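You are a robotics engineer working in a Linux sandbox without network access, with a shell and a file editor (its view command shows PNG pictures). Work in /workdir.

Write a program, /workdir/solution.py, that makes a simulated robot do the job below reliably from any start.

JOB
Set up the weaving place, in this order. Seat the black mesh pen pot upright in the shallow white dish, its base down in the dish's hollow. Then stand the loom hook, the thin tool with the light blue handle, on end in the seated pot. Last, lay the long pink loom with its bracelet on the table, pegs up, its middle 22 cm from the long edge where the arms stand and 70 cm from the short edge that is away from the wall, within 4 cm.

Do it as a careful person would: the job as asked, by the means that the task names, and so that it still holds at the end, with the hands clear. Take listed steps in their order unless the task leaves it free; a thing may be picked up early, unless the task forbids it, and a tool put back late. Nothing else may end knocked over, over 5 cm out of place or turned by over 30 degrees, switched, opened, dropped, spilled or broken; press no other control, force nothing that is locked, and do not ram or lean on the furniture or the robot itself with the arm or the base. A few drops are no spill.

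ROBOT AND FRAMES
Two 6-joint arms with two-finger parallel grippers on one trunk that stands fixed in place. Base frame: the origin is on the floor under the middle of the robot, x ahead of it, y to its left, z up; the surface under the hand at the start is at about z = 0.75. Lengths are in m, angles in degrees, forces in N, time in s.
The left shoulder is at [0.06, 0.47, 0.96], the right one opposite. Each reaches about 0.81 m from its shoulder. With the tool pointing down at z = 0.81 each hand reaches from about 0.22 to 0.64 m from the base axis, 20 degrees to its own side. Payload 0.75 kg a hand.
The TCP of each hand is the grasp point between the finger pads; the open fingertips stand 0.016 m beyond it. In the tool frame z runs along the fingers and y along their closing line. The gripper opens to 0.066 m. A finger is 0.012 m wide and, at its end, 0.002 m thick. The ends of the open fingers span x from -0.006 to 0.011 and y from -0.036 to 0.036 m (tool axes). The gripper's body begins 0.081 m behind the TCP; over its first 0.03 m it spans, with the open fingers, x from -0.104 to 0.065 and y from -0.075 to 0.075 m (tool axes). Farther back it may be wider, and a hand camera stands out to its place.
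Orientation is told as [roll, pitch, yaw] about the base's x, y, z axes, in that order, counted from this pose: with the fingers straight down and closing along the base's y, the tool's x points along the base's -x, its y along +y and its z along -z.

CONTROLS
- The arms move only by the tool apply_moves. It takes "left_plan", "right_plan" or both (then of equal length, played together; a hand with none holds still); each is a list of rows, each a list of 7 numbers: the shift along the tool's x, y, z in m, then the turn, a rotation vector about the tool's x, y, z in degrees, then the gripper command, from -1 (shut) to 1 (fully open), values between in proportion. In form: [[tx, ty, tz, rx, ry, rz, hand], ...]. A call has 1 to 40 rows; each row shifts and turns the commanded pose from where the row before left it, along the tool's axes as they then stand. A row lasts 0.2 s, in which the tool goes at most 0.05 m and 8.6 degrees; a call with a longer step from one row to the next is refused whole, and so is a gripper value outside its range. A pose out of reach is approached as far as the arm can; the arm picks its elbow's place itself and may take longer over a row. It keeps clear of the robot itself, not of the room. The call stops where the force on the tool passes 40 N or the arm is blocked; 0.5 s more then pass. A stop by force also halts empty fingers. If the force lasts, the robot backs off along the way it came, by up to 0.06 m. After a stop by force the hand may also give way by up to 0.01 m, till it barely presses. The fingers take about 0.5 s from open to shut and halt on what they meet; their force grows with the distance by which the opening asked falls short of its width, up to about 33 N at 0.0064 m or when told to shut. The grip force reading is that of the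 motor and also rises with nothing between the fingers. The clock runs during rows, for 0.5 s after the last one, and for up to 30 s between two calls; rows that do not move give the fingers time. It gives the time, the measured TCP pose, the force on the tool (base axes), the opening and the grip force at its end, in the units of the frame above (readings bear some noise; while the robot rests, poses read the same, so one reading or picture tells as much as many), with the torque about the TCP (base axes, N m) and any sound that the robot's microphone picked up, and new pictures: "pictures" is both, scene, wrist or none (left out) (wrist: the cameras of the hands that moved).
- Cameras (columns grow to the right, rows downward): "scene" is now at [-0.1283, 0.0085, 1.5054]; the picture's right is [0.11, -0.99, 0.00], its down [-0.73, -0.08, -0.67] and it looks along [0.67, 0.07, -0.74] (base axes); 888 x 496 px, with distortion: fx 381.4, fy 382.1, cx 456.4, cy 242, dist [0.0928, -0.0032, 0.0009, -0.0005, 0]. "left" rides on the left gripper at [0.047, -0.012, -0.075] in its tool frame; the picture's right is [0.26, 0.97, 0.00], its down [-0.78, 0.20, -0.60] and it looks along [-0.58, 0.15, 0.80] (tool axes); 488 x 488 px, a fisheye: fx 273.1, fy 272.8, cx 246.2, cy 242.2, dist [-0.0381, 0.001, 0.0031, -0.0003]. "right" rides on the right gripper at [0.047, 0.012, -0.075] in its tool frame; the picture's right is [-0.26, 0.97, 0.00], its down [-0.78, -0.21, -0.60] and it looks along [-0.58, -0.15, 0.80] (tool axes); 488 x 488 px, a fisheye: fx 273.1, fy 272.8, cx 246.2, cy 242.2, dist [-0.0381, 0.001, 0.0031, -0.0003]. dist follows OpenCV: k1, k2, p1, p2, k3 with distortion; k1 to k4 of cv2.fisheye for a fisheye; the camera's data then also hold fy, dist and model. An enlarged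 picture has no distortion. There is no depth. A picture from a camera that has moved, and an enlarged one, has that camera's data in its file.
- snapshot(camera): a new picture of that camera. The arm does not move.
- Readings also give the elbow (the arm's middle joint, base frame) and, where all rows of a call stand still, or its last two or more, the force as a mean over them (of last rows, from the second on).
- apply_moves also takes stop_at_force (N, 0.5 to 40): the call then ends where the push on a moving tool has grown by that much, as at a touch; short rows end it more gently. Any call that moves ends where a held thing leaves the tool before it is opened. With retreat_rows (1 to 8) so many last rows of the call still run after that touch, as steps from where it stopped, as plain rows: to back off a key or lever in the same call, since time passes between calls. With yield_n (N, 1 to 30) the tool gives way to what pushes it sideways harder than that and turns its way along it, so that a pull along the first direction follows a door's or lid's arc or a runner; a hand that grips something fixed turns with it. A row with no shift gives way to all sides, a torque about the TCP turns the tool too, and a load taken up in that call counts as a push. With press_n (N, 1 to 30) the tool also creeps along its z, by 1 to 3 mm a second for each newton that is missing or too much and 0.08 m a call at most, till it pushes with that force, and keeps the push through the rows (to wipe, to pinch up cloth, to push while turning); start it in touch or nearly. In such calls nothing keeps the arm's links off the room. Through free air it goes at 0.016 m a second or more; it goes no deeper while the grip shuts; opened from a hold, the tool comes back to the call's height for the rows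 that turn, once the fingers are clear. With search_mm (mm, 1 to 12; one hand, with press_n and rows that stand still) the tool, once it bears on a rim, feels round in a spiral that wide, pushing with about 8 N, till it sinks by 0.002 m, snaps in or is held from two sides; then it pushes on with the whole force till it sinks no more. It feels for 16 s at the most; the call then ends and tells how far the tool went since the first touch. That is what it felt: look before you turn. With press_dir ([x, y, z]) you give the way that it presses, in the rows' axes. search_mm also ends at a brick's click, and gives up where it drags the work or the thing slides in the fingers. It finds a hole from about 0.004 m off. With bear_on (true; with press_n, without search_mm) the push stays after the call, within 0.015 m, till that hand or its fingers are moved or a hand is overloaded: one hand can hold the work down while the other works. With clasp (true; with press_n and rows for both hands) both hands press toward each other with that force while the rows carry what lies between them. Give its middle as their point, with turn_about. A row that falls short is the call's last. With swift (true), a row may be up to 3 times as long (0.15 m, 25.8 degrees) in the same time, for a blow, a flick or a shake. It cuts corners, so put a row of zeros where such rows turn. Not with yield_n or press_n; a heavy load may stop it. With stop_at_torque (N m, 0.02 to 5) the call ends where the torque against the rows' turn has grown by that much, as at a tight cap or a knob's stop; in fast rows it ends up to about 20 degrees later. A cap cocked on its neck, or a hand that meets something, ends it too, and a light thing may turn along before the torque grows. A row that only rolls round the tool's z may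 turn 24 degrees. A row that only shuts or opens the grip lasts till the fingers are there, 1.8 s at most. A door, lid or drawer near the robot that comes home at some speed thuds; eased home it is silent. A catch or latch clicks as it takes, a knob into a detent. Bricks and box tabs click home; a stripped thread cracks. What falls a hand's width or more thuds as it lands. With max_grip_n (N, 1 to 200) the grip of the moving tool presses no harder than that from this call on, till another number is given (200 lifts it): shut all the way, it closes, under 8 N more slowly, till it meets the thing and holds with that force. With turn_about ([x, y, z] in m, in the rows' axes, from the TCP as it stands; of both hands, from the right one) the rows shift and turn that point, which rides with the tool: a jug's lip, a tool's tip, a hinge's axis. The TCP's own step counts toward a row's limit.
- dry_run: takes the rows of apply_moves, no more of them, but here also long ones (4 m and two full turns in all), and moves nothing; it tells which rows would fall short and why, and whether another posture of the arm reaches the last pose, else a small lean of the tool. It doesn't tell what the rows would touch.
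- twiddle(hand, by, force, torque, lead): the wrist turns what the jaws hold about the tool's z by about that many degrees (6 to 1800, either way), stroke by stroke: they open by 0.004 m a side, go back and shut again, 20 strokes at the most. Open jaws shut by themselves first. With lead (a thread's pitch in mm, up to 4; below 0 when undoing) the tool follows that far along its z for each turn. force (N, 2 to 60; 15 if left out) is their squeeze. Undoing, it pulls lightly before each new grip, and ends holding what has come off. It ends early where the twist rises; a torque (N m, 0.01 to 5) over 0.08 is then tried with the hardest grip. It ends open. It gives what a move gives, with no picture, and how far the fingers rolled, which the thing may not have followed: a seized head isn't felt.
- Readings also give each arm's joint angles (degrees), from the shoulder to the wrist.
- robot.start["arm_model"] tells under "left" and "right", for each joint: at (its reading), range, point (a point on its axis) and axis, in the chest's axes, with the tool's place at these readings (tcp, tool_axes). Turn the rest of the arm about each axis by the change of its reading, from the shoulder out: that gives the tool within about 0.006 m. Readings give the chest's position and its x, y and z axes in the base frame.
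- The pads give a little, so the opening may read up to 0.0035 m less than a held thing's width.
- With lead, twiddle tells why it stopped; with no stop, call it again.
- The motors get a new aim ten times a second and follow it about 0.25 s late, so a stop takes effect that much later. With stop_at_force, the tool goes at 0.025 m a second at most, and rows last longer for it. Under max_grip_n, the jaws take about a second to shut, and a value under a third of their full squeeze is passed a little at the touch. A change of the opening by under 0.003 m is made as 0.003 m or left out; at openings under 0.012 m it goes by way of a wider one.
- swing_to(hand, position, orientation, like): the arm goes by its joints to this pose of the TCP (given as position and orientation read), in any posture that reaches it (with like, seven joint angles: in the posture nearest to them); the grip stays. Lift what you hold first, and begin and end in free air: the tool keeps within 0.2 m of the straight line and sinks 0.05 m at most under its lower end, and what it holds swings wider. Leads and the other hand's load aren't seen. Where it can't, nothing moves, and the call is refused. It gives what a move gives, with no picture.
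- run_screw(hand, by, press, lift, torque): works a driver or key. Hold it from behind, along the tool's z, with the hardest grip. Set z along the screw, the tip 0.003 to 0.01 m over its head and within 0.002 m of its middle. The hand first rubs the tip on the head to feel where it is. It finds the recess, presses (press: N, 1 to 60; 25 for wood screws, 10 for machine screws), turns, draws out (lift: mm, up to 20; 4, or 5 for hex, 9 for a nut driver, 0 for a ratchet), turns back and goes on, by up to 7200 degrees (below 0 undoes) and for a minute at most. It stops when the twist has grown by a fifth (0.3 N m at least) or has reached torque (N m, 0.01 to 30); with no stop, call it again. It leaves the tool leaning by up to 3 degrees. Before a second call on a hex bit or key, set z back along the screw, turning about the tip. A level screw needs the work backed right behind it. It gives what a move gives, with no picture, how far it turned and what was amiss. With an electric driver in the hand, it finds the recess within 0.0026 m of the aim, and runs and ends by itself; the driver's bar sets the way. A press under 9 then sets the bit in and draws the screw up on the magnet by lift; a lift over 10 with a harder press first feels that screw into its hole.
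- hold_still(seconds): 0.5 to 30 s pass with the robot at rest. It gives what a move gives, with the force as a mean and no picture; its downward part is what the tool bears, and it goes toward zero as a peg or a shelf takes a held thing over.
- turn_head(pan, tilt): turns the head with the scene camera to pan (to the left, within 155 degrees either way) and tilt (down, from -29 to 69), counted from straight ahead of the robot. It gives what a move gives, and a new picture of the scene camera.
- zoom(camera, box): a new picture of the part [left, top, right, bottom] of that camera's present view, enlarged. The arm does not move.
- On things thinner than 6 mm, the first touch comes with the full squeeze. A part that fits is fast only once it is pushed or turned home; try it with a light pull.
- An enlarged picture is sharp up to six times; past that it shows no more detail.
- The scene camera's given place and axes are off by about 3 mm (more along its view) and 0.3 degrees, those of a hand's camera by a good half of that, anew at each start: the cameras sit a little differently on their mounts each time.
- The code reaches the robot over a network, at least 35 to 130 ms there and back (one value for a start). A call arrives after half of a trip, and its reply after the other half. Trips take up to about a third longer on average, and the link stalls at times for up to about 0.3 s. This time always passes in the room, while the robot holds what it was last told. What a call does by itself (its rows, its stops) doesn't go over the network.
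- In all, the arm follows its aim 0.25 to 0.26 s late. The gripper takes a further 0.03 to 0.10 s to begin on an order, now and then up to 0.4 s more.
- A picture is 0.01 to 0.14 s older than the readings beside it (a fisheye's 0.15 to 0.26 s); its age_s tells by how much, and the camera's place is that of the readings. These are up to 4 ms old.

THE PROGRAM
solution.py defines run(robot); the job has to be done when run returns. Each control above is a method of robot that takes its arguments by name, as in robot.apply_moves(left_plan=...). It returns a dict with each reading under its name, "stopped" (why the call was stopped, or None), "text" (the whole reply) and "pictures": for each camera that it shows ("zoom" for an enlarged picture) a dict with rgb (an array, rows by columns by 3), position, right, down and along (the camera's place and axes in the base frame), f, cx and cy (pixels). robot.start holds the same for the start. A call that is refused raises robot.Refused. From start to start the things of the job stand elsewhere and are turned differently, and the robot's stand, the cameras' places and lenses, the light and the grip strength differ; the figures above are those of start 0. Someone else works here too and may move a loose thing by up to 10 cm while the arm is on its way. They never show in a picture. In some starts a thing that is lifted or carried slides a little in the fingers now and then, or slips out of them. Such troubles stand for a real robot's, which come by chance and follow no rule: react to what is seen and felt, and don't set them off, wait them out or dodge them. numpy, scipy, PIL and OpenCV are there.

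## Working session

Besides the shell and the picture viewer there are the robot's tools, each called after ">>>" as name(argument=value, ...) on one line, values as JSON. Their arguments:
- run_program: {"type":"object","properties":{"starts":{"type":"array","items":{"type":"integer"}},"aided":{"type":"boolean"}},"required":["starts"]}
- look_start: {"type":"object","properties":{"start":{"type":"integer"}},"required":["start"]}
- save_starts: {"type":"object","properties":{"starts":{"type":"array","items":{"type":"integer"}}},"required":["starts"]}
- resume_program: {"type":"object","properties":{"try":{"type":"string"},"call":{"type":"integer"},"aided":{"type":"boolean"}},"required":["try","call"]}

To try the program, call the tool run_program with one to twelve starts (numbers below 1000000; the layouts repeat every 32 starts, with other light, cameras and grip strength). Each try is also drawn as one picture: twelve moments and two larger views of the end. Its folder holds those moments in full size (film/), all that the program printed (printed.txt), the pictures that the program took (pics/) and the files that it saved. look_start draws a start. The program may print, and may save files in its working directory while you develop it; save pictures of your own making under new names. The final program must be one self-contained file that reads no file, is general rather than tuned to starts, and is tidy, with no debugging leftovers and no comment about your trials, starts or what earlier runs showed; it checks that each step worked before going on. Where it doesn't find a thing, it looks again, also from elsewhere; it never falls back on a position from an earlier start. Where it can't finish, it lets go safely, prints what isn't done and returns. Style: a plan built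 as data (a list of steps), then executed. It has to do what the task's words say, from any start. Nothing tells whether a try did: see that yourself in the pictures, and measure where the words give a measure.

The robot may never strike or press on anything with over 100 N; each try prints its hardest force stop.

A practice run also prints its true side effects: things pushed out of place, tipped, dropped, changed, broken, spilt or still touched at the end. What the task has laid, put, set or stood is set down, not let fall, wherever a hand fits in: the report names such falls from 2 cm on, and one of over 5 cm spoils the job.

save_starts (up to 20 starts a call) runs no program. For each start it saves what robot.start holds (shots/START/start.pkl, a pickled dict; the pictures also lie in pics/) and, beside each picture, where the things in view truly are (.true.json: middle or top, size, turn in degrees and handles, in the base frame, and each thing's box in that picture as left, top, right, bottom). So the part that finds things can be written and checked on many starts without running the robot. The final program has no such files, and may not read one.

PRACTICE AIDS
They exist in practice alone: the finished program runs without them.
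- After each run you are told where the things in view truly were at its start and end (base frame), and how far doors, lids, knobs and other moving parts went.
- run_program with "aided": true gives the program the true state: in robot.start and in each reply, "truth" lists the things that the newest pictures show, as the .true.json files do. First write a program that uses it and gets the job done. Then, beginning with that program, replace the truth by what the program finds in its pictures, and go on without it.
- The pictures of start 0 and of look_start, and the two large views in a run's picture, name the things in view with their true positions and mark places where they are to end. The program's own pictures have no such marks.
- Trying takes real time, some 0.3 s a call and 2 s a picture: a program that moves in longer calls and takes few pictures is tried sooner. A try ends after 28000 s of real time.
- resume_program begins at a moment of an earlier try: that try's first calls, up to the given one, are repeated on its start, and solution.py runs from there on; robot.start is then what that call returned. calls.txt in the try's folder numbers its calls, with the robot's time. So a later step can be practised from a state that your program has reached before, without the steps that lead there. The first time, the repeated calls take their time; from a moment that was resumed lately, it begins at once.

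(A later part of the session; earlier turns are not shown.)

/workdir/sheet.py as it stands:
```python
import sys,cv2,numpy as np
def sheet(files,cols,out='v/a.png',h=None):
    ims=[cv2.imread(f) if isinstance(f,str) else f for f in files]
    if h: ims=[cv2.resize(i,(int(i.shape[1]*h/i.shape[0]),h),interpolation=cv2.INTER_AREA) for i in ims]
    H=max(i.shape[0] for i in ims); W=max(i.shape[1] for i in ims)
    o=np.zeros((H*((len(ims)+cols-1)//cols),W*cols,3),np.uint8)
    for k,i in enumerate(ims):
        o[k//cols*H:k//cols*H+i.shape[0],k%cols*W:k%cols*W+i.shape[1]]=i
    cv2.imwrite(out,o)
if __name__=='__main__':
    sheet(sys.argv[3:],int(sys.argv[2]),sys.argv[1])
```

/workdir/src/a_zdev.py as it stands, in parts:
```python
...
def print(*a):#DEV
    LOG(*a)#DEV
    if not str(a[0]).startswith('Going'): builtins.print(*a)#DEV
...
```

```bash
cd /workdir && cat src/e_job.py
```

```text
# ---------------------------------------------------------------- the workplace

class Workplace:
    """The robot at the table, and what it last saw there."""

    GAZES = ((0, 50), (-8, 54), (8, 46))
    LOOKOUTS = (("right", 0.40, -0.33), ("right", 0.50, -0.15), ("left", 0.48, 0.12))

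    def __init__(self, robot):
        self.robot = robot
        self.arms = {side: Arm(robot, side) for side in ("left", "right")}
        self.misses = 0
        self.scene = self.mosaic = self.table = None
        self.dish = self.pot = self.loom = self.loom_place = None

    def survey(self):
        """With the arms out of the way, map the table; after a miss, from another head pose."""
        for arm in self.arms.values():
            arm.park()
        pan, tilt = self.GAZES[self.misses % len(self.GAZES)]
        self.robot.turn_head(pan=pan, tilt=tilt)
        self.robot.hold_still(seconds=0.5)
        self.scene = View(self.robot.snapshot(camera="scene")["pictures"]["scene"])
        tiles = [self.zoom(xs + ys, TABLE_Z, TABLE_Z + 0.03)
                 for xs in ((0.2, 0.5), (0.48, 0.86)) for ys in ((-0.66, -0.1), (-0.12, 0.44))]
        self.mosaic = Mosaic([self.scene] + tiles)
        self.table = TableMap(self.mosaic)

    def zoom(self, area, low, high):
        pixels = self.scene.project([[x, y, z] for x in area[:2] for y in area[2:] for z in (low, high)])
        box = np.clip([pixels.min(0), pixels.max(0) + 1], 0, self.scene.rgb.shape[1::-1])
        return View(self.robot.zoom(camera="scene", box=box.astype(int).ravel().tolist())["pictures"]["zoom"])

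    def closeup(self, pot):
        return self.zoom(around(pot.foot, 0.08), TABLE_Z, pot.foot[2] + POT_HEIGHT + 0.01)

    def find(self, name, finder):
        """Look for a thing in the survey, and failing that through the hand cameras."""
        found = finder(self.mosaic)
        for side, x, y in self.LOOKOUTS:
            if found is not None:
                return found
            arm = self.arms[side]
            arm.move(np.array([x, y, TRAVEL_Z]), (30, 0, 0))
            view = arm.look(self.table)
            found = finder(view) if view.matched else None
            arm.park()
        if found is None:
            self.misses += 1
            raise Trouble(f"the {name} is not to be seen")
        return found

    def nearer_arm(self, point):
        return min(self.arms.values(), key=lambda arm: apart(point, arm.shoulder))

    def take(self, arm, name, thing, grasp, trace, opening, heights):
        """Come down on a thing, looking again at each height, and shut the fingers on it."""
        position, stance = grasp(thing)
        arm.grip = 2 * opening / FULL_OPENING - 1
        arm.move(at_height(position + 0.15 * (arm.shoulder - position), TRAVEL_Z), stance, speed=0.2)
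        for height in heights:
            arm.move(position + height * UP, stance)
            view = arm.look(self.table)
            if not view.matched and height == heights[0]:
                raise Trouble("the hand camera does not recognise the table")
            thing = trace(view, thing)
            if thing is None:
                raise Trouble(f"the {name} is no longer where it was")
            position, stance = grasp(thing)
        arm.move(position + 0.7 * heights[-1] * UP, stance)
        arm.move(position + 0.008 * UP, stance, speed=0.06)
        if position[2] < TABLE_Z + FINGERTIP + 0.005:
            arm.feel_table(position, stance)
        else:
            arm.move(position, stance, speed=0.03)
        arm.set_opening(0)
        LOG('   closed',arm.opening,arm.reply[arm.side+'_gripper_force'])#DEV
        if not arm.holding:
            raise Trouble(f"the fingers missed the {name}")
        return thing

    def let_go(self, arm, clearance=0.012):
        arm.way_back = []
        arm.set_opening(arm.opening + 2 * clearance)

    def recover(self):
        """Put back what a hand still holds, and open the fingers."""
        for arm in self.arms.values():
            for pose in reversed(arm.way_back):
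                for _ in range(3):
                    with suppress(Trouble, self.robot.Refused):
                        if arm.holding:
                            arm.move(*pose, speed=0.08)
                        break
            if arm.grip == -1:
                with suppress(Trouble, self.robot.Refused):
                    self.let_go(arm)


# ---------------------------------------------------------------- the pot

def pot_is_seated(place):
    place.dish = place.find("dish", find_dish)
    place.pot = place.find("pot", lambda view: find_pot(view, place.dish))
    LOG('   seated?',1000*(place.pot.foot-place.dish),np.degrees(place.pot.axis[:2]))#DEV
    return apart(place.pot.foot, place.dish) < 0.007 and place.pot.axis[2] > np.cos(np.radians(6))


def seat_pot(place):
    """Pinch the pot's rim on the side away from the head camera, and set it into the dish."""
    pot, dish, arm = place.pot, place.dish, place.nearer_arm(place.pot.foot)
    depth, lift = 0.017, 0.047

    def grasp(pot, tilt):
        down = turn("Y", tilt) @ UP
        foot = (POT_HEIGHT - depth) * down + [0, arm.sign * (POT_RADIUS - POT_WALL / 2), 0]
        return arm.pose_placing((foot, -down), pot)

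    def foot_to(point):
        """The pose that holds the pot at a point, as upright as the arm's reach allows."""
        inward = toward(heading(arm.shoulder - point))
        for lean in np.radians(np.arange(0, 30, 2)):
            axis = np.cos(lean) * UP + np.sin(lean) * inward
            pose = arm.pose_placing(held, (point + POT_RADIUS * np.sin(lean) * UP, axis))
            if arm.stretch(*pose) < 0.93:
                break
        return pose

    def measure():
        """The pot in the tool's frame; it may have slid along the fingers and swung between them."""
        view, pot = arm.look(place.table), arm.from_tool(held)
        zoom, (_, closing, fingers) = place.closeup(pot), arm.axes.T
        swings = Rotation.from_rotvec(np.outer([0, -9, 9], closing), degrees=True).as_matrix()
        guesses = [Pot(arm.position + swing @ (pot.foot - arm.position) + slide * unit(fingers - UP), swing @ pot.axis)
                   for slide in (0, -0.006, 0.009, 0.018, 0.027) for swing in swings]
        pot = trace_pot([zoom, view], guesses[:1], FREE) or trace_pot([zoom, view], guesses, FREE, 0.25)
        CASES.append((zoom.__dict__,view.__dict__,[tuple(g) for g in guesses],pot and tuple(pot)))#DEV
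        TRUTH(arm,'held pot',pot and pot.foot+0.049*pot.axis,'pen pot')#DEV
        if pot is None:
            raise Trouble("the pot does not hang in the fingers as it should")
        LOG('   engaged',engaged(arm.to_tool(pot)),arm.to_tool(pot))#DEV
        return arm.to_tool(pot), zoom

    def engaged(held):
        return (held.foot - FINGERTIP * UP) @ held.axis + POT_HEIGHT

    tilt = next((tilt for tilt in range(30, 75) if arm.stretch(grasp(pot, tilt)[0] + 0.08 * UP, (tilt, 0, 0)) < 0.92), 75)
    pot = place.take(arm, "pot", pot, lambda pot: grasp(pot, tilt),
                     lambda view, pot: trace_pot([place.closeup(pot), view], [pot], FREE), 0.034, (0.09, 0.055))
    held = arm.to_tool(pot)
    arm.way_back = [foot_to(pot.foot)]
    arm.move(*foot_to(pot.foot + lift * UP), speed=0.05)
    held, _ = measure()
    arm.way_back = [foot_to(pot.foot), foot_to(pot.foot + lift * UP)]
    arm.move(*arm.way_back[-1], speed=0.06)
    for _ in range(4):
        arm.move(*foot_to(dish + lift * UP), speed=0.08)
        held, zoom = measure()
        seen = find_dish(zoom, around(dish, 0.02))
        if seen is None:
            seen = find_dish(place.zoom(around(dish, 0.18), TABLE_Z, TABLE_Z + DISH_HEIGHT), around(dish, 0.12))
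        if seen is None:
            raise Trouble("the dish is no longer where it was")
        LOG('   dish',1000*(seen-dish))#DEV
        dish = seen
        if apart(arm.from_tool(held).foot, dish) < 0.015:
            break
    else:
        raise Trouble("the pot did not get over the dish")
    arm.move(*foot_to(dish + (SEAT_HEIGHT + 0.015) * UP))
    held, _ = measure()
    arm.move(*foot_to(dish + (SEAT_HEIGHT + 0.007) * UP))
    arm.move(*foot_to(dish + (SEAT_HEIGHT - 0.001) * UP), speed=0.03)
    TRUTH(arm,'pot down',arm.from_tool(held).foot+0.049*UP,'pen pot')#DEV
    place.let_go(arm)
    arm.move(arm.position + 0.055 * UP, speed=0.08)


# ---------------------------------------------------------------- the hook

def hook_is_standing(place):
    view = place.zoom(around(place.pot.foot, 0.09), TABLE_Z, TABLE_Z + 0.17)
    return find_standing_hook(view, place.pot) is not None


def stand_hook(place):
    """Take the hook near its butt, turn the hand level so that it hangs, and lower it into the pot.

    The level hand's own camera cannot see the table, so the other hand watches from the side.
    """
    hook, pot, from_butt = place.find("hook", find_hook), place.pot, 0.02
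    arm = place.nearer_arm(hook.point)
    watcher, = (other for other in place.arms.values() if other is not arm)

    def grasp(hook):
        spot = hook.point + from_butt * hook.way
        tips = at_height(spot, TABLE_Z if spot[2] < TABLE_Z + HANDLE_WIDTH else spot[2] - HANDLE_WIDTH / 2)
        tilt = next((tilt for tilt in range(45) if arm.stretch(tips + 0.12 * UP, (tilt, 0, 0)) < 0.92), 45)
        fingers = turn("ZY", heading(tips - arm.shoulder), 180 - tilt) @ UP
        closing, position = unit(np.cross(fingers, hook.way)), tips - FINGERTIP * fingers
        return position, arm.stance_for(position, np.column_stack([np.cross(closing, fingers), closing, fingers]))

    def measure():
        """The hook in the tool's frame; it may have slid or swung in the fingers."""
        hook, view = arm.from_tool(held), watcher.look(place.table)
        zoom = place.zoom(around(hook.point, 0.09), hook.point[2] - 0.12, hook.point[2] + 0.03)
        seen = trace_hook([zoom, view], hook)
        CASES.append((zoom.__dict__,view.__dict__,tuple(hook),seen and tuple(seen)))#DEV
        TRUTH(arm,'held hook seen',seen and seen.point+seen.way*HOOK_LENGTH/2,'loom hook')#DEV
        LOG('   ways',hook.way,seen and seen.way)#DEV
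        if seen is None or seen.way[2] > -0.5:
            raise Trouble("the hook does not hang in the fingers as it should")
        return arm.to_tool(seen), view

    def tip_to(point):
        position, stance = arm.pose_placing((held.point + HOOK_LENGTH * held.way, held.way), (point, hanging))
        if not (25 < stance[0] < 110 and abs(stance[2]) < 50):
            raise Trouble("the hook has swung too far in the fingers")
        return position, stance

    def tip():
        hook = arm.from_tool(held)
        return hook.point + HOOK_LENGTH * hook.way

    facing = heading(pot.foot - watcher.shoulder) - 40 * arm.sign
    post = at_height(pot.foot - 0.19 * toward(facing), TRAVEL_Z)
    watcher.grip = 1.0
    watcher.move(post, watcher.stance_for(post, turn("ZY", facing, 155)), speed=0.2)
    if not watcher.look(place.table).matched:
        raise Trouble("the hand camera does not recognise the table")

    hook = place.take(arm, "hook", hook, grasp, lambda view, hook: trace_hook([place.mosaic, view], hook),
                      0.028, (0.10, 0.05))
    TRUTH(arm,'hook taken',hook.point+hook.way*HOOK_LENGTH/2,'loom hook')#DEV
    held, home = arm.to_tool(hook), (arm.position, arm.stance_in(arm.aim))
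    held = Bar(held.point * [1, 0, 1], unit(held.way * [1, 0, 1]))
    arm.way_back = [home]
    arm.carry(home[0] + 0.08 * UP, home[1] * [1, 0, 1], speed=0.08)

    # It is brought in from the middle of the table, and stood leaning away from there.
    aside = toward(heading(pot.foot - arm.shoulder) + 90 * arm.sign)
    hanging, mouth = unit(-UP - 0.2 * aside), POT_HEIGHT * UP
    position, stance = tip_to(pot.foot + mouth - 0.12 * aside)
    arm.carry(position - 0.05 * UP, stance * [0.6, 1, 1])
    arm.carry(*tip_to(pot.foot + mouth + 0.04 * UP - 0.06 * aside))
    arm.carry(*tip_to(pot.foot + mouth + 0.04 * UP), speed=0.08)
    held, view = measure()
    pot = trace_pot([place.closeup(pot), view], [pot], KNOWN_HEIGHT, 0.25)
    if pot is None:
        raise Trouble("the pot is no longer where it was")
    for _ in range(3):
        arm.carry(*tip_to(pot.foot + mouth + 0.02 * UP), speed=0.08)
        held, _ = measure()
        if apart(tip(), pot.foot) < 0.015 and arm.from_tool(held).way @ hanging > 0.98:
            break
    else:
        raise Trouble("the hook did not get over the pot")
    floor = pot.foot + 0.004 * UP - 0.01 * aside
    arm.move(*tip_to(floor + 0.05 * UP), speed=0.08)
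    held, _ = measure()
    arm.move(*tip_to(floor + 0.012 * UP), speed=0.05)
    arm.move(*tip_to(floor), speed=0.02)
    TRUTH(arm,'hook down',arm.from_tool(held).point+arm.from_tool(held).way*HOOK_LENGTH/2,'loom hook')#DEV
    place.let_go(arm)
    arm.move(arm.position - 0.075 * arm.axes[:, 2] + 0.015 * UP, speed=0.06)


# ---------------------------------------------------------------- the loom

def loom_is_laid(place):
    place.loom, place.loom_place = place.find("loom", find_loom), place.find("table's corner", find_loom_place)
    LOG('   laid?',place.loom.point,place.loom_place,heading(place.loom.way))#DEV
    return apart(place.loom.point, place.loom_place) < LOOM_TOLERANCE - 0.01


def free_pose_near(view, loom, goal):
    """The pose for the loom, close to its goal, that best keeps it off the other things."""
    step, points = 0.002, grid(around(goal, 0.24), 0.002, TABLE_Z)
    along, across = np.moveaxis(np.abs((points - loom.point) @ np.array([loom.way, np.cross(UP, loom.way)]).T), -1, 0)
    free = is_wood(view.colours(points)[0]) | ((along < LOOM_LENGTH / 2 + 0.025) & (across < LOOM_WIDTH / 2 + 0.025))
    free = cv2.morphologyEx(free.astype(np.uint8), cv2.MORPH_CLOSE, np.ones((2, 2)))
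    room = cv2.distanceTransform(free, cv2.DIST_L2, 5) * step

    def merit(pose):
        body = plane(pose.point, pose.way, np.linspace(-0.5, 0.5, 53) * LOOM_LENGTH,
                     np.cross(UP, pose.way), np.linspace(-0.5, 0.5, 7) * LOOM_WIDTH)
        rows, columns, _ = np.round((body - points[0, 0]) / step).astype(int).T
        gaps = room[rows, columns]
        return (min(gaps.min(), 0.022) - 0.5 * (gaps == 0).mean() - 0.6 * apart(pose.point, goal)
                - 0.0003 * abs(wrap(heading(pose.way) - heading(loom.way))))

    spots = [spot for spot in grid(around(goal, 0.024), 0.004, TABLE_Z).reshape(-1, 3) if apart(spot, goal) < 0.023]
    return max((Bar(spot, turn("Z", angle) @ loom.way) for spot in spots for angle in range(-24, 25, 4)), key=merit)


def lay_loom(place):
    """Take the loom across the middle of its base and carry it low to its place."""
    arm, lift = place.nearer_arm(place.loom.point), 0.03
    loom = Bar(place.loom.point, place.loom.way * np.sign(place.loom.way @ (place.loom.point - arm.shoulder)))
    goal = free_pose_near(place.mosaic, loom, place.loom_place)
    LOG('   goal',1000*(goal.point-place.loom_place),heading(goal.way),heading(loom.way))#DEV

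    def grasp(loom, lean, height=0.0):
        axes = turn("ZY", heading(loom.way), 180 - lean)
        position = loom.point + (0.005 * np.sin(np.radians(lean)) + height) * UP - FINGERTIP * axes[:, 2]
        return position, arm.stance_for(position, axes)

    lean = next((lean for lean in range(12, 32)
                 if max(arm.stretch(*grasp(pose, lean, lift)) for pose in (loom, goal)) < 0.95), 32)
    loom = place.take(arm, "loom", loom, lambda loom: grasp(loom, lean), trace_loom, FULL_OPENING, (0.12, 0.06))
    if abs(arm.opening - LOOM_WIDTH) > 0.008:
        raise Trouble("the fingers did not shut on the loom's base")

    clear = arm.position[2] - grasp(loom, lean)[0][2]

    # The dish's rim may overhang the loom, which is then drawn out from under it first.
    side, to_dish = np.cross(UP, loom.way), place.dish - loom.point
    overlap = DISH_RADIUS + LOOM_WIDTH / 2 + 0.012 - abs(to_dish @ side)
    if overlap > 0 and abs(to_dish @ loom.way) < LOOM_LENGTH / 2 + DISH_RADIUS / 2:
        loom = Bar(loom.point - min(overlap, 0.025) * np.sign(to_dish @ side) * side, loom.way)
        arm.move(*grasp(loom, lean, clear + 0.002), speed=0.03)
    arm.way_back = [grasp(loom, lean, clear), grasp(loom, lean, lift)]
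    arm.move(*arm.way_back[-1], speed=0.05)
    arm.move(*grasp(goal, lean, lift), speed=0.08)
    arm.look(place.table)
    TRUTH(arm,'loom over goal',goal.point+(0.015+lift)*UP,'pink peg loom')#DEV
    arm.move(*grasp(goal, lean, clear + 0.01), speed=0.06)
    arm.move(*grasp(goal, lean, clear - 0.002), speed=0.03)
    TRUTH(arm,'loom down',goal.point+0.015*UP,'pink peg loom')#DEV
    place.let_go(arm)
    arm.move(arm.position - 0.06 * arm.axes[:, 2], speed=0.06)


# ---------------------------------------------------------------- the plan

Step = namedtuple("Step", "words act check")

PLAN = [
    Step("seat the pen pot in the dish", seat_pot, pot_is_seated),
    Step("stand the loom hook in the pot", stand_hook, hook_is_standing),
    Step("lay the loom in its place", lay_loom, loom_is_laid),
]
ROUNDS = 12


def run(robot):
    """Survey the table and work on the first step that does not hold, until all of them do."""
    place, done = Workplace(robot), 0
    for rounds_left in range(ROUNDS, -1, -1):
        try:
            place.survey()
            done = 0
            while done < len(PLAN) and PLAN[done].check(place):
                done += 1
            if done == len(PLAN) or not rounds_left:
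                break
            print(f"Going to {PLAN[done].words}.")
            PLAN[done].act(place)
        except (Trouble, robot.Refused) as trouble:
            print(f"Trouble: {trouble}")
            place.recover()
    for step in PLAN[done:]:
        print(f"Not done: {step.words}.")
    pickle.dump(LEADS,open('leads.pkl','wb')); pickle.dump(CASES,open('cases.pkl','wb'))#DEV
```

```bash
cd /workdir && cat dev.py t14.py t13.py t6.py; ls runs; ls runs/013_start1; cat runs/013_start1/log.txt | cut -c1-200 | head -150
```

```text
import pickle,glob,sys,numpy as np,cv2,os,json
np.set_printoptions(suppress=True,precision=3,linewidth=200)
src=''.join(open(f).read() for f in sorted(glob.glob('/workdir/src/[a-y]_*.py')))
exec(src)
print=builtins.print
LOG=lambda *a:None
from sheet import sheet
def mk(d):
    v=View.__new__(View); v.__dict__.update(d); return v
def data():
    for f in sorted(glob.glob('/workdir/runs/00[67]*/data.pkl')):
        D=pickle.load(open(f,'rb')); D['survey']=[mk(v) for v in D['survey']]; D['wrist']=[(t,mk(v),p,a) for t,v,p,a in D['wrist']]
        yield f.split('/')[-2],D
def loadpic(f):
    d=json.load(open(f.replace('.png','.json'))); d['rgb']=cv2.imread(f)[:,:,::-1]; return View(d)
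def show(rgb): return np.ascontiguousarray(rgb[::-1,::-1,::-1])
from dev import *
ims=[]
for r in sys.argv[1:]:
  for z,w,g,res in pickle.load(open(f'runs/{r}/cases.pkl','rb')):
    if isinstance(g,tuple):
        for v in (mk(z),mk(w)):
            im=v.rgb[:,:,::-1].copy(); im[is_handle(v.rgb)]=(255,0,255); ims.append(cv2.resize(im,(640,480)) if not v.fisheye else im)
        break
sheet(ims,4,'v/a.png',h=480)
from dev import *
import dev
dev.LOG=print
ims=[]
for n,D in data():
    M=Mosaic(D['survey']); h=find_hook(M); l=find_loom(M)
    for t,v,pos,a in D['wrist']:
        if t=='hook': print(n,trace_hook([M,v],h) is not None)
        if t=='loom' and trace_loom(v,l) is None: ims.append(v.rgb[:,:,::-1].copy()); print(n,'loom None')
sheet(ims,4)
from dev import *
import dev
dev.LOG=lambda *a:None
def mm(a): return np.round(1000*np.asarray(a),1)
for n,D in data():
    T=D['truth']; M=Mosaic(D['survey'])
    d=find_dish(M); off=d-T['dish']['top']; off[2]=0
    p=find_pot(M,d); h=find_hook(M); l=find_loom(M)
    fp=lambda p: None if p is None else (mm(p.foot-T['pen pot']['centre']+[0,0,.049]-off),np.degrees(p.axis[:2]).round(1))
    fh=lambda h: None if h is None else (mm(h.point+h.way*HOOK_LENGTH/2-T["loom hook"]["centre"]-off),round(wrap(heading(h.way)-T['loom hook']['yaw']),1))
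    fl=lambda l: None if l is None else (mm(l.point-T['pink peg loom']['centre']-off)[:2],round(wrap(heading(l.way)-90-T['pink peg loom']['yaw'],180),1))
    print(n,mm(off),*[str(x).replace('array','') for x in (fp(p),fh(h),fl(l))])
    for t,v,pos,a in D['wrist']:
        r={'pot':lambda:fp(trace_pot([v,M],[p],FREE)),'hook':lambda:fh(trace_hook([M,v],h)),'loom':lambda:fl(trace_loom(v,l))}[t]()
        print('     ',t,str(r).replace('array',''))
003_start0
004_start0
005_start0
006_start1
006_start25
006_start29
006_start4
007_start14
007_start20
007_start25
007_start27
007_start29
008_start0
009_start0
009_start2
009_start3
009_start5
010_start2
011_start0
011_start2
011_start3
011_start5
012_start0
012_start1
012_start10
012_start4
012_start6
012_start7
012_start8
012_start9
013_start1
013_start10
013_start6
013_start7
calls.txt
cases.pkl
film
film.png
leads.pkl
log.txt
pics
printed.txt
solution.py
   dish fits [np.float64(0.99), np.float64(0.25), np.float64(0.14)]
   trace_pot [1.6 0.5 0.4 0.3] [0.64 0.36 0.61] [ 0.5 -0.7 -0. ] [0.5 0.6]
   seated? [162.414 140.666  -0.   ] [0.48  0.631]
Going to seat the pen pot in the dish.
   move 12.0 left [0.474 0.243 0.99 ] [29.9  0.  -1.6] err [-1.3 -0.4  1.2] [-0.1 -0.1 -0.3] open 0.034
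   move 14.0 left [0.547 0.202 0.92 ] [29.9  0.  -1.6] err [ 0.2 -0.2 -0.8] [ 0.1 -0.1  0.1] open 0.034
   look left True [0. 0. 0.] [0. 0. 0.]
   trace_pot [3.4] [0.71 0.72 0.62 0.72 0.31 0.33] [-0.3  1.4 -0.2] [ 1.1 -0. ]
   move 17.3 left [0.548 0.203 0.885] [26.3  0.   4.9] err [1.1 0.7 0.8] [ 0.2 -0.2 -0.3] open 0.034
   look left True [0.734 1.909 8.359] [ 0.166 -2.684 -5.876]
   trace_pot [0.4] [0.12 0.1  0.06 0.   0.1  0.03] [-16.   -2.5  24.9] [-1.9  2.1]
Trouble: the pot is no longer where it was
   move 21.2 left [0.549 0.202 0.99 ] [26.3  0.   4.9] err [-0.6 -0.3 -1.3] [-0.2  0.   0.2] open 0.034
   dish fits [np.float64(0.97), np.float64(0.21), np.float64(0.12)]
   trace_pot [1.5 0.4 0.4 0.3] [0.51 0.53 0.42] [ 0.6 -0.1 -0. ] [-0.7 -0.6]
   seated? [192.526 185.256  -0.   ] [-0.664 -0.584]
Going to seat the pen pot in the dish.
   move 32.2 left [0.497 0.28  0.99 ] [27.7  0.   7.5] err [-0.8 -0.9  1.5] [-0.1 -0.1 -0.4] open 0.034
   move 34.4 left [0.574 0.246 0.922] [27.7  0.   7.5] err [-0.2 -0.3  1.5] [-0.1  0.1  0.2] open 0.034
   look left True [1.294 1.504 7.804] [ 0.121 -2.644 -5.891]
   trace_pot [3.6] [0.78 0.78 0.67 0.76 0.26 0.36] [-0.9 -0.2  0.3] [ 0.9 -0.2]
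   move 37.5 left [0.574 0.247 0.886] [26.5  0.   5.4] err [0.5 0.8 0.6] [ 0.1 -0.  -0.2] open 0.034
   look left True [0.903 2.6   8.446] [ 0.041 -2.642 -5.891]
   trace_pot [3.8] [0.69 0.79 0.75 0.75 0.47 0.38] [ 0.1 -0.1  0. ] [ 0.8 -0.1]
   move 40.4 left [0.574 0.247 0.87 ] [26.5  0.   5.5] err [0.2 0.4 0.6] [-0.1 -0.  -0.1] open 0.034
   move 42.0 left [0.574 0.247 0.839] [26.5  0.   5.5] err [ 0.5 -0.4  1.1] [ 0.  -0.1 -0. ] open 0.034
   move 43.4 left [0.574 0.247 0.831] [26.5  0.   5.5] err [ 0.5 -0.4  0.8] [ 0.  -0.1 -0. ] open 0.034
   closed 0.005 32.9
   move 47.0 left [0.574 0.247 0.879] [27.3  0.   6.6] err [-0.2  0.2 -3.4] [-0.7  0.2  0.3] open 0.003
   look left True [1.733 2.652 8.084] [ 0.152 -2.669 -5.883]
   trace_pot [2.4] [0.39 0.49 0.43 0.36 0.4  0.36] [12.9 -8.1 -4.5] [-6.7  5.6]
   TRUTH held pot est-true [6.5 3.2 0.4] tilt 9 yaw 108.0 [0.781, 0.896]
   engaged 0.026 Pot(foot=array([ 0.03 , -0.041,  0.082]), axis=array([-0.356,  0.047, -0.933]))
   move 50.6 left [0.576 0.244 0.886] [18.4  0.  13.6] err [-0.1  0.5  0.1] [-0.2 -0.   0.1] open 0.003
   move 55.1 left [0.397 0.047 0.886] [18.4  0.  13.6] err [ 0.3  0.2 -0.9] [-0.2  0.1 -0.2] open 0.003
   look left True [1.368 2.738 8.235] [ 0.222 -2.615 -5.831]
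   trace_pot [2.2] [0.36 0.4  0.39 0.44 0.38 0.25] [ 1.8 -0.7  0.6] [-0.5 -0.1]
   TRUTH held pot est-true [5.7 1.9 0.1] tilt 0 yaw 74.0 [0.796, 0.894]
   engaged 0.027 Pot(foot=array([ 0.029, -0.04 ,  0.082]), axis=array([-0.352,  0.038, -0.935]))
   dish fits [np.float64(0.79)]
   dish [-0.077 -0.211 -0.   ]
   move 58.0 left [0.396 0.048 0.868] [18.   0.  11.9] err [-0.9 -0.1 -1.1] [-0.1 -0.2  0.1] open 0.003
   look left True [ 1.245 -0.815  7.513] [ 0.06  -2.709 -5.973]
   trace_pot [1.7] [0.43 0.17 0.39 0.14 0.17 0.43] [-0.6 -0.9 -1.3] [3.  2.1]
   trace_pot [1.7 1.6 1.6 1.7 1.6 1.7 2.2 1.9 2.1 2.2 1.9 1.2 1.6 1.1 1.1] [0.26 0.39 0.4  0.35 0.29 0.47] [-1.2 -0.6 -1.6] [ 0.  -0.1]
   TRUTH held pot est-true [ 5.2 -0.5  0.9] tilt 0 yaw 76.0 [0.776, 0.874]
   engaged 0.025 Pot(foot=array([ 0.029, -0.042,  0.083]), axis=array([-0.354,  0.039, -0.935]))
   move 67.0 left [0.397 0.049 0.862] [18.1  0.  12.3] err [-0.9  0.  -1.3] [-0.2 -0.1 -0.1] open 0.003
   move 68.4 left [0.397 0.049 0.854] [18.1  0.  12.3] err [ 0.1 -0.5  0.8] [-0.1 -0.1 -0.1] open 0.003
   TRUTH pot down est-true [ 5.2  1.2 -1.2] tilt 0 yaw 76.0 [0.766, 0.864]
   move 72.0 left [0.398 0.049 0.909] [18.1  0.  12.3] err [ 0.8 -0.2 -0.7] [-0.2 -0.1  0.1] open 0.026
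   move 73.8 left [0.398 0.049 0.99 ] [18.1  0.  12.3] err [ 0.1 -0.2 -0.5] [-0.1  0.  -0.1] open 0.026
   dish fits [np.float64(0.97), np.float64(0.24), np.float64(0.15)]
   trace_pot [1.3 0.4 1.3 0.3] [0.6  0.19 0.56] [-13.1  -1.8  15. ] [-0.3  0. ]
   seated? [-1.265 -0.419 15.   ] [-0.345  0.015]
   standing cover 0.0 [0.006 0.    0.004] [0.252 0.    0.968]
Going to stand the loom hook in the pot.
   hook votes -20.784 -19.317 0.087
   move 87.2 left [0.383 0.215 0.99 ] [ 6.8 23.2 73.4] err [ 0.8 -0.4  2.4] [ 0.4 -0.4  0. ] open 0.065
   look left True [ 1.709 -0.969  7.385] [ 0.135 -2.782 -5.922]
   move 90.5 right [ 0.374 -0.433  0.99 ] [0.  0.  3.6] err [-0.3  0.5 -0.8] [ 0.  -0.2  0.1] open 0.028
   move 92.7 right [ 0.429 -0.426  0.868] [0.  0.  3.6] err [-1.5  1.7 -0.1] [ 0.  -0.2 -0.2] open 0.028
   look right True [0. 0. 0.] [0. 0. 0.]
   trace_hook [((462), (465), 465, 88), ((531), (535), 535, 88)] [-4.262 -2.782 -1.155] [ 0.041 -0.586 -0.418]
   move 95.8 right [ 0.425 -0.429  0.818] [-1.  -5.5  8.6] err [ 1.1 -0.7 -0.7] [0.3 0.1 0.3] open 0.028
   look right True [ 7.555 -3.86   1.79 ] [ 5.537 -0.623 -8.855]
   trace_hook [((453), (455), 455, 87), ((541), (544), 544, 89)] [-0.348  0.43   0.908] [-0.007  0.093  0.254]
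   move 98.5 right [ 0.424 -0.428  0.803] [-0.3 -5.3  9.6] err [ 1.1 -0.7  0. ] [ 0.2  0.  -0.3] open 0.028
   move 100.1 right [ 0.424 -0.428  0.776] [-0.3 -5.3  9.6] err [ 1.2 -0.3  0.4] [0.2 0.  0.3] open 0.028
   move 101.5 right [ 0.424 -0.428  0.766] [-0.3 -5.3  9.6] err [-0.1  0.3  0.8] [-0.1  0.1  0.2] open 0.028
   touched -1.192 [1.34, -1.52, 10.68]
   move 102.7 right [ 0.424 -0.428  0.769] [-0.3 -5.3  9.6] err [-1.3 -0.1 -2.1] [-0.5  0.1 -0.2] open 0.028
   move 103.9 right [ 0.424 -0.428  0.769] [-0.3 -5.3  9.6] err [-0.6 -0.7 -1.8] [-0.   0.2  0.3] open 0.028
   move 105.1 right [ 0.424 -0.428  0.769] [-0.3 -5.3  9.6] err [ 0.5 -0.7 -0.9] [ 0.  -0.1 -0.5] open 0.028
   closed 0.011 33.0
   TRUTH hook taken est-true [ 5.9 -1.6 -0.3] tilt 0 yaw -175.0 [0.75, 0.763]
   move 108.8 right [ 0.425 -0.429  0.848] [-0.3 -0.   9.6] err [-0.7  0.9 -0.5] [-0.2  0.   0. ] open 0.011
   move 113.2 right [ 0.437 -0.033  0.934] [55.5  0.  -1.6] err [-0.2  0.  -0.6] [-0.3 -0.  -0. ] open 0.011
   move 116.3 right [ 0.387 -0.002  1.024] [91.4  0.  -1.7] err [ 0.2  0.5 -0.8] [-0.3 -0.  -0.3] open 0.011
   move 118.1 right [0.337 0.029 1.024] [90.2  0.  -1.7] err [-1.8  1.3 -3.8] [-0.8 -0.3  0.2] open 0.011
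   look left True [0.392 6.436 5.598] [-0.588 -2.465 -6.003]
   trace_hook [((115), (145), 329, 34), ((698), (711), 1139, 99)] [-30.916  39.818   0.718] [ -8.849 -18.218   6.781]
   ways [ 0.158 -0.111 -0.981] None
Trouble: the hook does not hang in the fingers as it should
   move 121.0 right [0.337 0.029 1.024] [90.2  0.  -1.7] err [-0.2  1.  -0.3] [-0.1 -0.1 -0.1] open 0.011
   move 122.8 right [ 0.387 -0.002  1.024] [91.4  0.  -1.7] err [ 0.8  0.5 -0.1] [-0.1 -0.4  0.2] open 0.011
   move 125.6 right [ 0.437 -0.033  0.934] [55.5  0.  -1.6] err [-0.1  0.  -0.9] [-0.3  0.  -0.2] open 0.011
   move 131.8 right [ 0.425 -0.429  0.848] [-0.3 -0.   9.6] err [-0.1 -0.1  0.9] [0.1 0.1 0.1] open 0.011
   move 134.1 right [ 0.425 -0.429  0.768] [-0.3 -5.3  9.6] err [ 1.1 -0.6  2. ] [ 0.4 -0.1 -0.1] open 0.011
   move 140.6 right [ 0.426 -0.43   0.99 ] [-0.3 -5.3  9.6] err [ 1.1 -0.2  0. ] [-0.  -0.1 -0. ] open 0.035
   dish fits [np.float64(0.97), np.float64(0.21), np.float64(0.14)]
   trace_pot [1.3 0.4 1.3 0.3] [0.6  0.18 0.54] [-13.1  -1.9  15. ] [-0.3  0. ]
   seated? [-1.257 -0.468 15.   ] [-0.35   0.044]
   standing cover 0.0 [0.006 0.    0.004] [0.252 0.001 0.968]
Going to stand the loom hook in the pot.
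   hook votes -20.842 -19.314 0.089
   move 152.8 left [0.383 0.215 0.99 ] [ 7.1 23.9 73.7] err [2.1 0.  1.7] [ 0.2 -0.4  0.3] open 0.065
   look left True [0.461 6.294 5.803] [-0.588 -2.425 -6.035]
   move 156.0 right [ 0.375 -0.432  0.99 ] [-0.3 -5.3 10.3] err [-0.6 -2.2  1.9] [ 0.3  0.2 -0.3] open 0.027
   move 158.2 right [ 0.43  -0.425  0.868] [-0.3 -5.3 10.3] err [ 0.7 -0.2  0.1] [ 0.4 -0.1  0.1] open 0.027
   look right True [ 5.274 -1.58  -0.392] [ 5.315  0.157 -9.623]
   trace_hook [((461), (466), 466, 89), ((535), (540), 540, 88)] [-4.192 -2.432 -0.492] [ 0.041 -0.571 -0.201]
   move 161.3 right [ 0.426 -0.427  0.818] [-0.4 -5.9  8.3] err [1.3 0.3 1.1] [0.1 0.1 0.3] open 0.027
   look right True [ 5.414 -3.198  0.441] [ 5.968  0.03  -8.883]
   trace_hook [((453), (455), 455, 87), ((530), (535), 535, 89)] [-0.001  0.009 -0.013] [ 0.009 -0.119 -0.035]
   move 164.0 right [ 0.426 -0.427  0.803] [-0.2 -5.3  9.3] err [ 0.8 -0.1  0.9] [ 0.2 -0.1  0.1] open 0.027
   move 165.6 right [ 0.426 -0.427  0.776] [-0.2 -5.3  9.3] err [ 0.8 -0.5  0.5] [ 0.1  0.1 -0.1] open 0.027
   move 167.0 right [ 0.426 -0.427  0.766] [-0.2 -5.3  9.3] err [ 0.7 -0.2  0.8] [ 0.1  0.1 -0. ] open 0.028
   touched -1.225 [3.43, -0.51, 6.89]
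   move 168.2 right [ 0.426 -0.427  0.769] [-0.2 -5.3  9.3] err [-1.2 -0.3 -1.9] [-0.2  0.1  0.1] open 0.027
   move 169.4 right [ 0.426 -0.427  0.769] [-0.2 -5.3  9.3] err [ 0.3 -0.2 -0.8] [-0.1  0.  -0.2] open 0.027
   closed 0.011 32.5
   TRUTH hook taken est-true [ 5.5 -1.9 -0.6] tilt 0 yaw -174.0 [0.75, 0.762]
   move 173.1 right [ 0.426 -0.428  0.848] [-0.2 -0.   9.3] err [ 0.3  1.5 -0.9] [-0.4 -0.   0.3] open 0.011
   move 177.6 right [ 0.437 -0.033  0.934] [55.4  0.  -1.5] err [-0.1 -1.6  0.3] [-0.2 -0.  -0.1] open 0.011
   move 180.4 right [ 0.387 -0.002  1.024] [91.2  0.  -1.7] err [-0.4 -0.2 -1.1] [-0.3 -0.  -0.1] open 0.011
   move 182.2 right [0.337 0.028 1.024] [90.   0.  -1.7] err [ 0.3 -0.2 -4.1] [-0.4 -0.1  0.2] open 0.011
   look left True [0.298 6.481 5.579] [-0.546 -2.416 -6.007]
   trace_hook [((170), (171), 331, 86), ((676), (688), 1100, 88)] [-37.06   23.584   1.493] [-0.647  1.703 -0.23 ]
   TRUTH held hook seen est-true [3.5 3.6 2.3] tilt 90 yaw -24.0 [0.896, 1.04]
   ways [ 0.161 -0.106 -0.981] [ 0.149 -0.077 -0.986]
   trace_pot [1.7] [0.18 0.19 0.29 0.35 0.07 0.6 ] [ 1.   1.4 -0. ] [-1.6 -1.3]
   move 186.0 right [0.372 0.005 1.004] [89.8  0.  -3.1] err [-0.1  1.  -0.7] [-0.1 -0.2 -0.2] open 0.011
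   look left True [0.611 6.622 5.741] [-0.527 -2.45  -6.011]
   trace_hook [((0), (0), 272, 0), ((906), (906), 906, 9)] [ 37.444 178.28   53.805] [ -3.934 -76.425  56.368]
   ways [ 0.17  -0.105 -0.98 ] None
Trouble: the hook does not hang in the fingers as it should
   move 189.2 right [0.372 0.005 1.004] [89.8  0.  -3.1] err [ 0.8 -0.3 -1.4] [-0.2  0.4  0. ] open 0.011
   move 190.8 right [0.337 0.028 1.024] [90.   0.  -1.7] err [ 0.6  0.3 -3.6] [-0.2  0.1  0.1] open 0.011
   move 192.6 right [ 0.387 -0.002  1.024] [91.2  0.  -1.7] err [ 1.7  0.3 -1.9] [ 0.1 -0.1  0. ] open 0.011
   move 195.4 right [ 0.437 -0.033  0.934] [55.4  0.  -1.5] err [-1.2 -0.1 -0.9] [-0.1  0.   0.3] open 0.011
   move 201.4 right [ 0.426 -0.428  0.848] [-0.2 -0.   9.3] err [ 0.2 -1.   0.6] [0.1 0.1 0. ] open 0.011
   move 203.7 right [ 0.426 -0.428  0.768] [-0.2 -5.3  9.3] err [ 1.1 -0.9  1.9] [ 0.2 -0.   0.1] open 0.011
   move 210.2 right [ 0.427 -0.428  0.99 ] [-0.2 -5.3  9.3] err [0.5 0.4 0.9] [-0.   0.1  0.1] open 0.035
   dish fits [np.float64(0.97), np.float64(0.24), np.float64(0.15)]
   trace_pot [1.2 0.4 1.3 0.3] [0.64 0.18 0.51] [-13.2  -1.9  15. ] [-0.4  0.1]
   seated? [-1.275 -0.508 15.   ] [-0.371  0.084]
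   standing cover 0.0 [0.006 0.    0.004] [0.251 0.001 0.968]
Going to stand the loom hook in the pot.
   hook votes -20.824 -19.317 0.089
   move 222.5 left [0.383 0.215 0.99 ] [ 7.  23.9 73.7] err [1.4 0.6 0.6] [ 0.1 -0.4  0.2] open 0.065
   look left True [0.579 6.564 5.832] [-0.537 -2.437 -6.017]
   move 225.7 right [ 0.375 -0.431  0.99 ] [-0.2 -5.3 10.2] err [-0.9 -0.6 -0.3] [ 0.3  0.1 -0.3] open 0.027
   move 227.9 right [ 0.431 -0.424  0.868] [-0.2 -5.3 10.2] err [ 0.   1.  -0.3] [-0.   0.1  0.5] open 0.027
   look right True [ 5.259 -1.445 -0.425] [ 5.277  0.198 -9.63 ]
   trace_hook [((452), (454), 454, 87), ((524), (528), 528, 88)] [-3.81  -2.404 -0.48 ] [ 0.052 -0.676 -0.083]
   move 231.1 right [ 0.427 -0.426  0.818] [-0.4 -5.9  8.1] err [ 1.1  0.  -0.7] [ 0.2 -0.1 -0.2] open 0.027
   look right True [ 5.693 -3.285  0.345] [ 5.962  0.029 -8.845]
   trace_hook [((459), (462), 462, 89), ((536), (541), 541, 89)] [ 0.004 -0.045 -0.016] [ 0.006 -0.072  0.052]
   move 233.8 right [ 0.427 -0.426  0.803] [-0.2 -5.3  9.2] err [ 0.8  0.9 -0.6] [ 0.2 -0.2 -0. ] open 0.027
```

```bash
cd /workdir && python t14.py 013_start1 013_start6 013_start7 013_start10 && for r in 013_start1 013_start6 013_start7 013_start10; do python - <<E
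import pickle
C=pickle.load(open('runs/$r/cases.pkl','rb'))
print('$r',[(type(c[2]).__name__[0],c[3] is not None) for c in C])
E
done; ls runs/013_start1/pics | head -40
```

```text
013_start1 [('l', True), ('l', True), ('l', True), ('t', False), ('t', True), ('t', False), ('t', False), ('l', True), ('l', True), ('l', True), ('t', True), ('t', False), ('t', False), ('t', False), ('t', True), ('t', False), ('t', False), ('t', True), ('t', False)]
013_start6 [('l', True), ('l', True), ('l', True), ('t', False), ('t', False), ('t', False), ('t', False), ('t', False), ('t', False), ('t', False), ('t', False), ('t', False), ('t', False)]
013_start7 [('l', True), ('l', True), ('l', True), ('t', True), ('t', True), ('t', True), ('l', True), ('l', True), ('l', True), ('l', True), ('l', True), ('l', True)]
013_start10 [('l', False)]
000_left.json
000_left.png
000_right.json
000_right.png
000_scene.json
000_scene.png
003_scene.json
003_scene.png
005_scene.json
005_scene.png
006_zoom.json
006_zoom.png
007_zoom.json
007_zoom.png
008_zoom.json
008_zoom.png
009_zoom.json
009_zoom.png
013_left.json
013_left.png
014_zoom.json
014_zoom.png
017_left.json
017_left.png
018_zoom.json
018_zoom.png
023_scene.json
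023_scene.png
025_scene.json
025_scene.png
026_zoom.json
026_zoom.png
027_zoom.json
027_zoom.png
028_zoom.json
028_zoom.png
029_zoom.json
029_zoom.png
033_left.json
033_left.png
```

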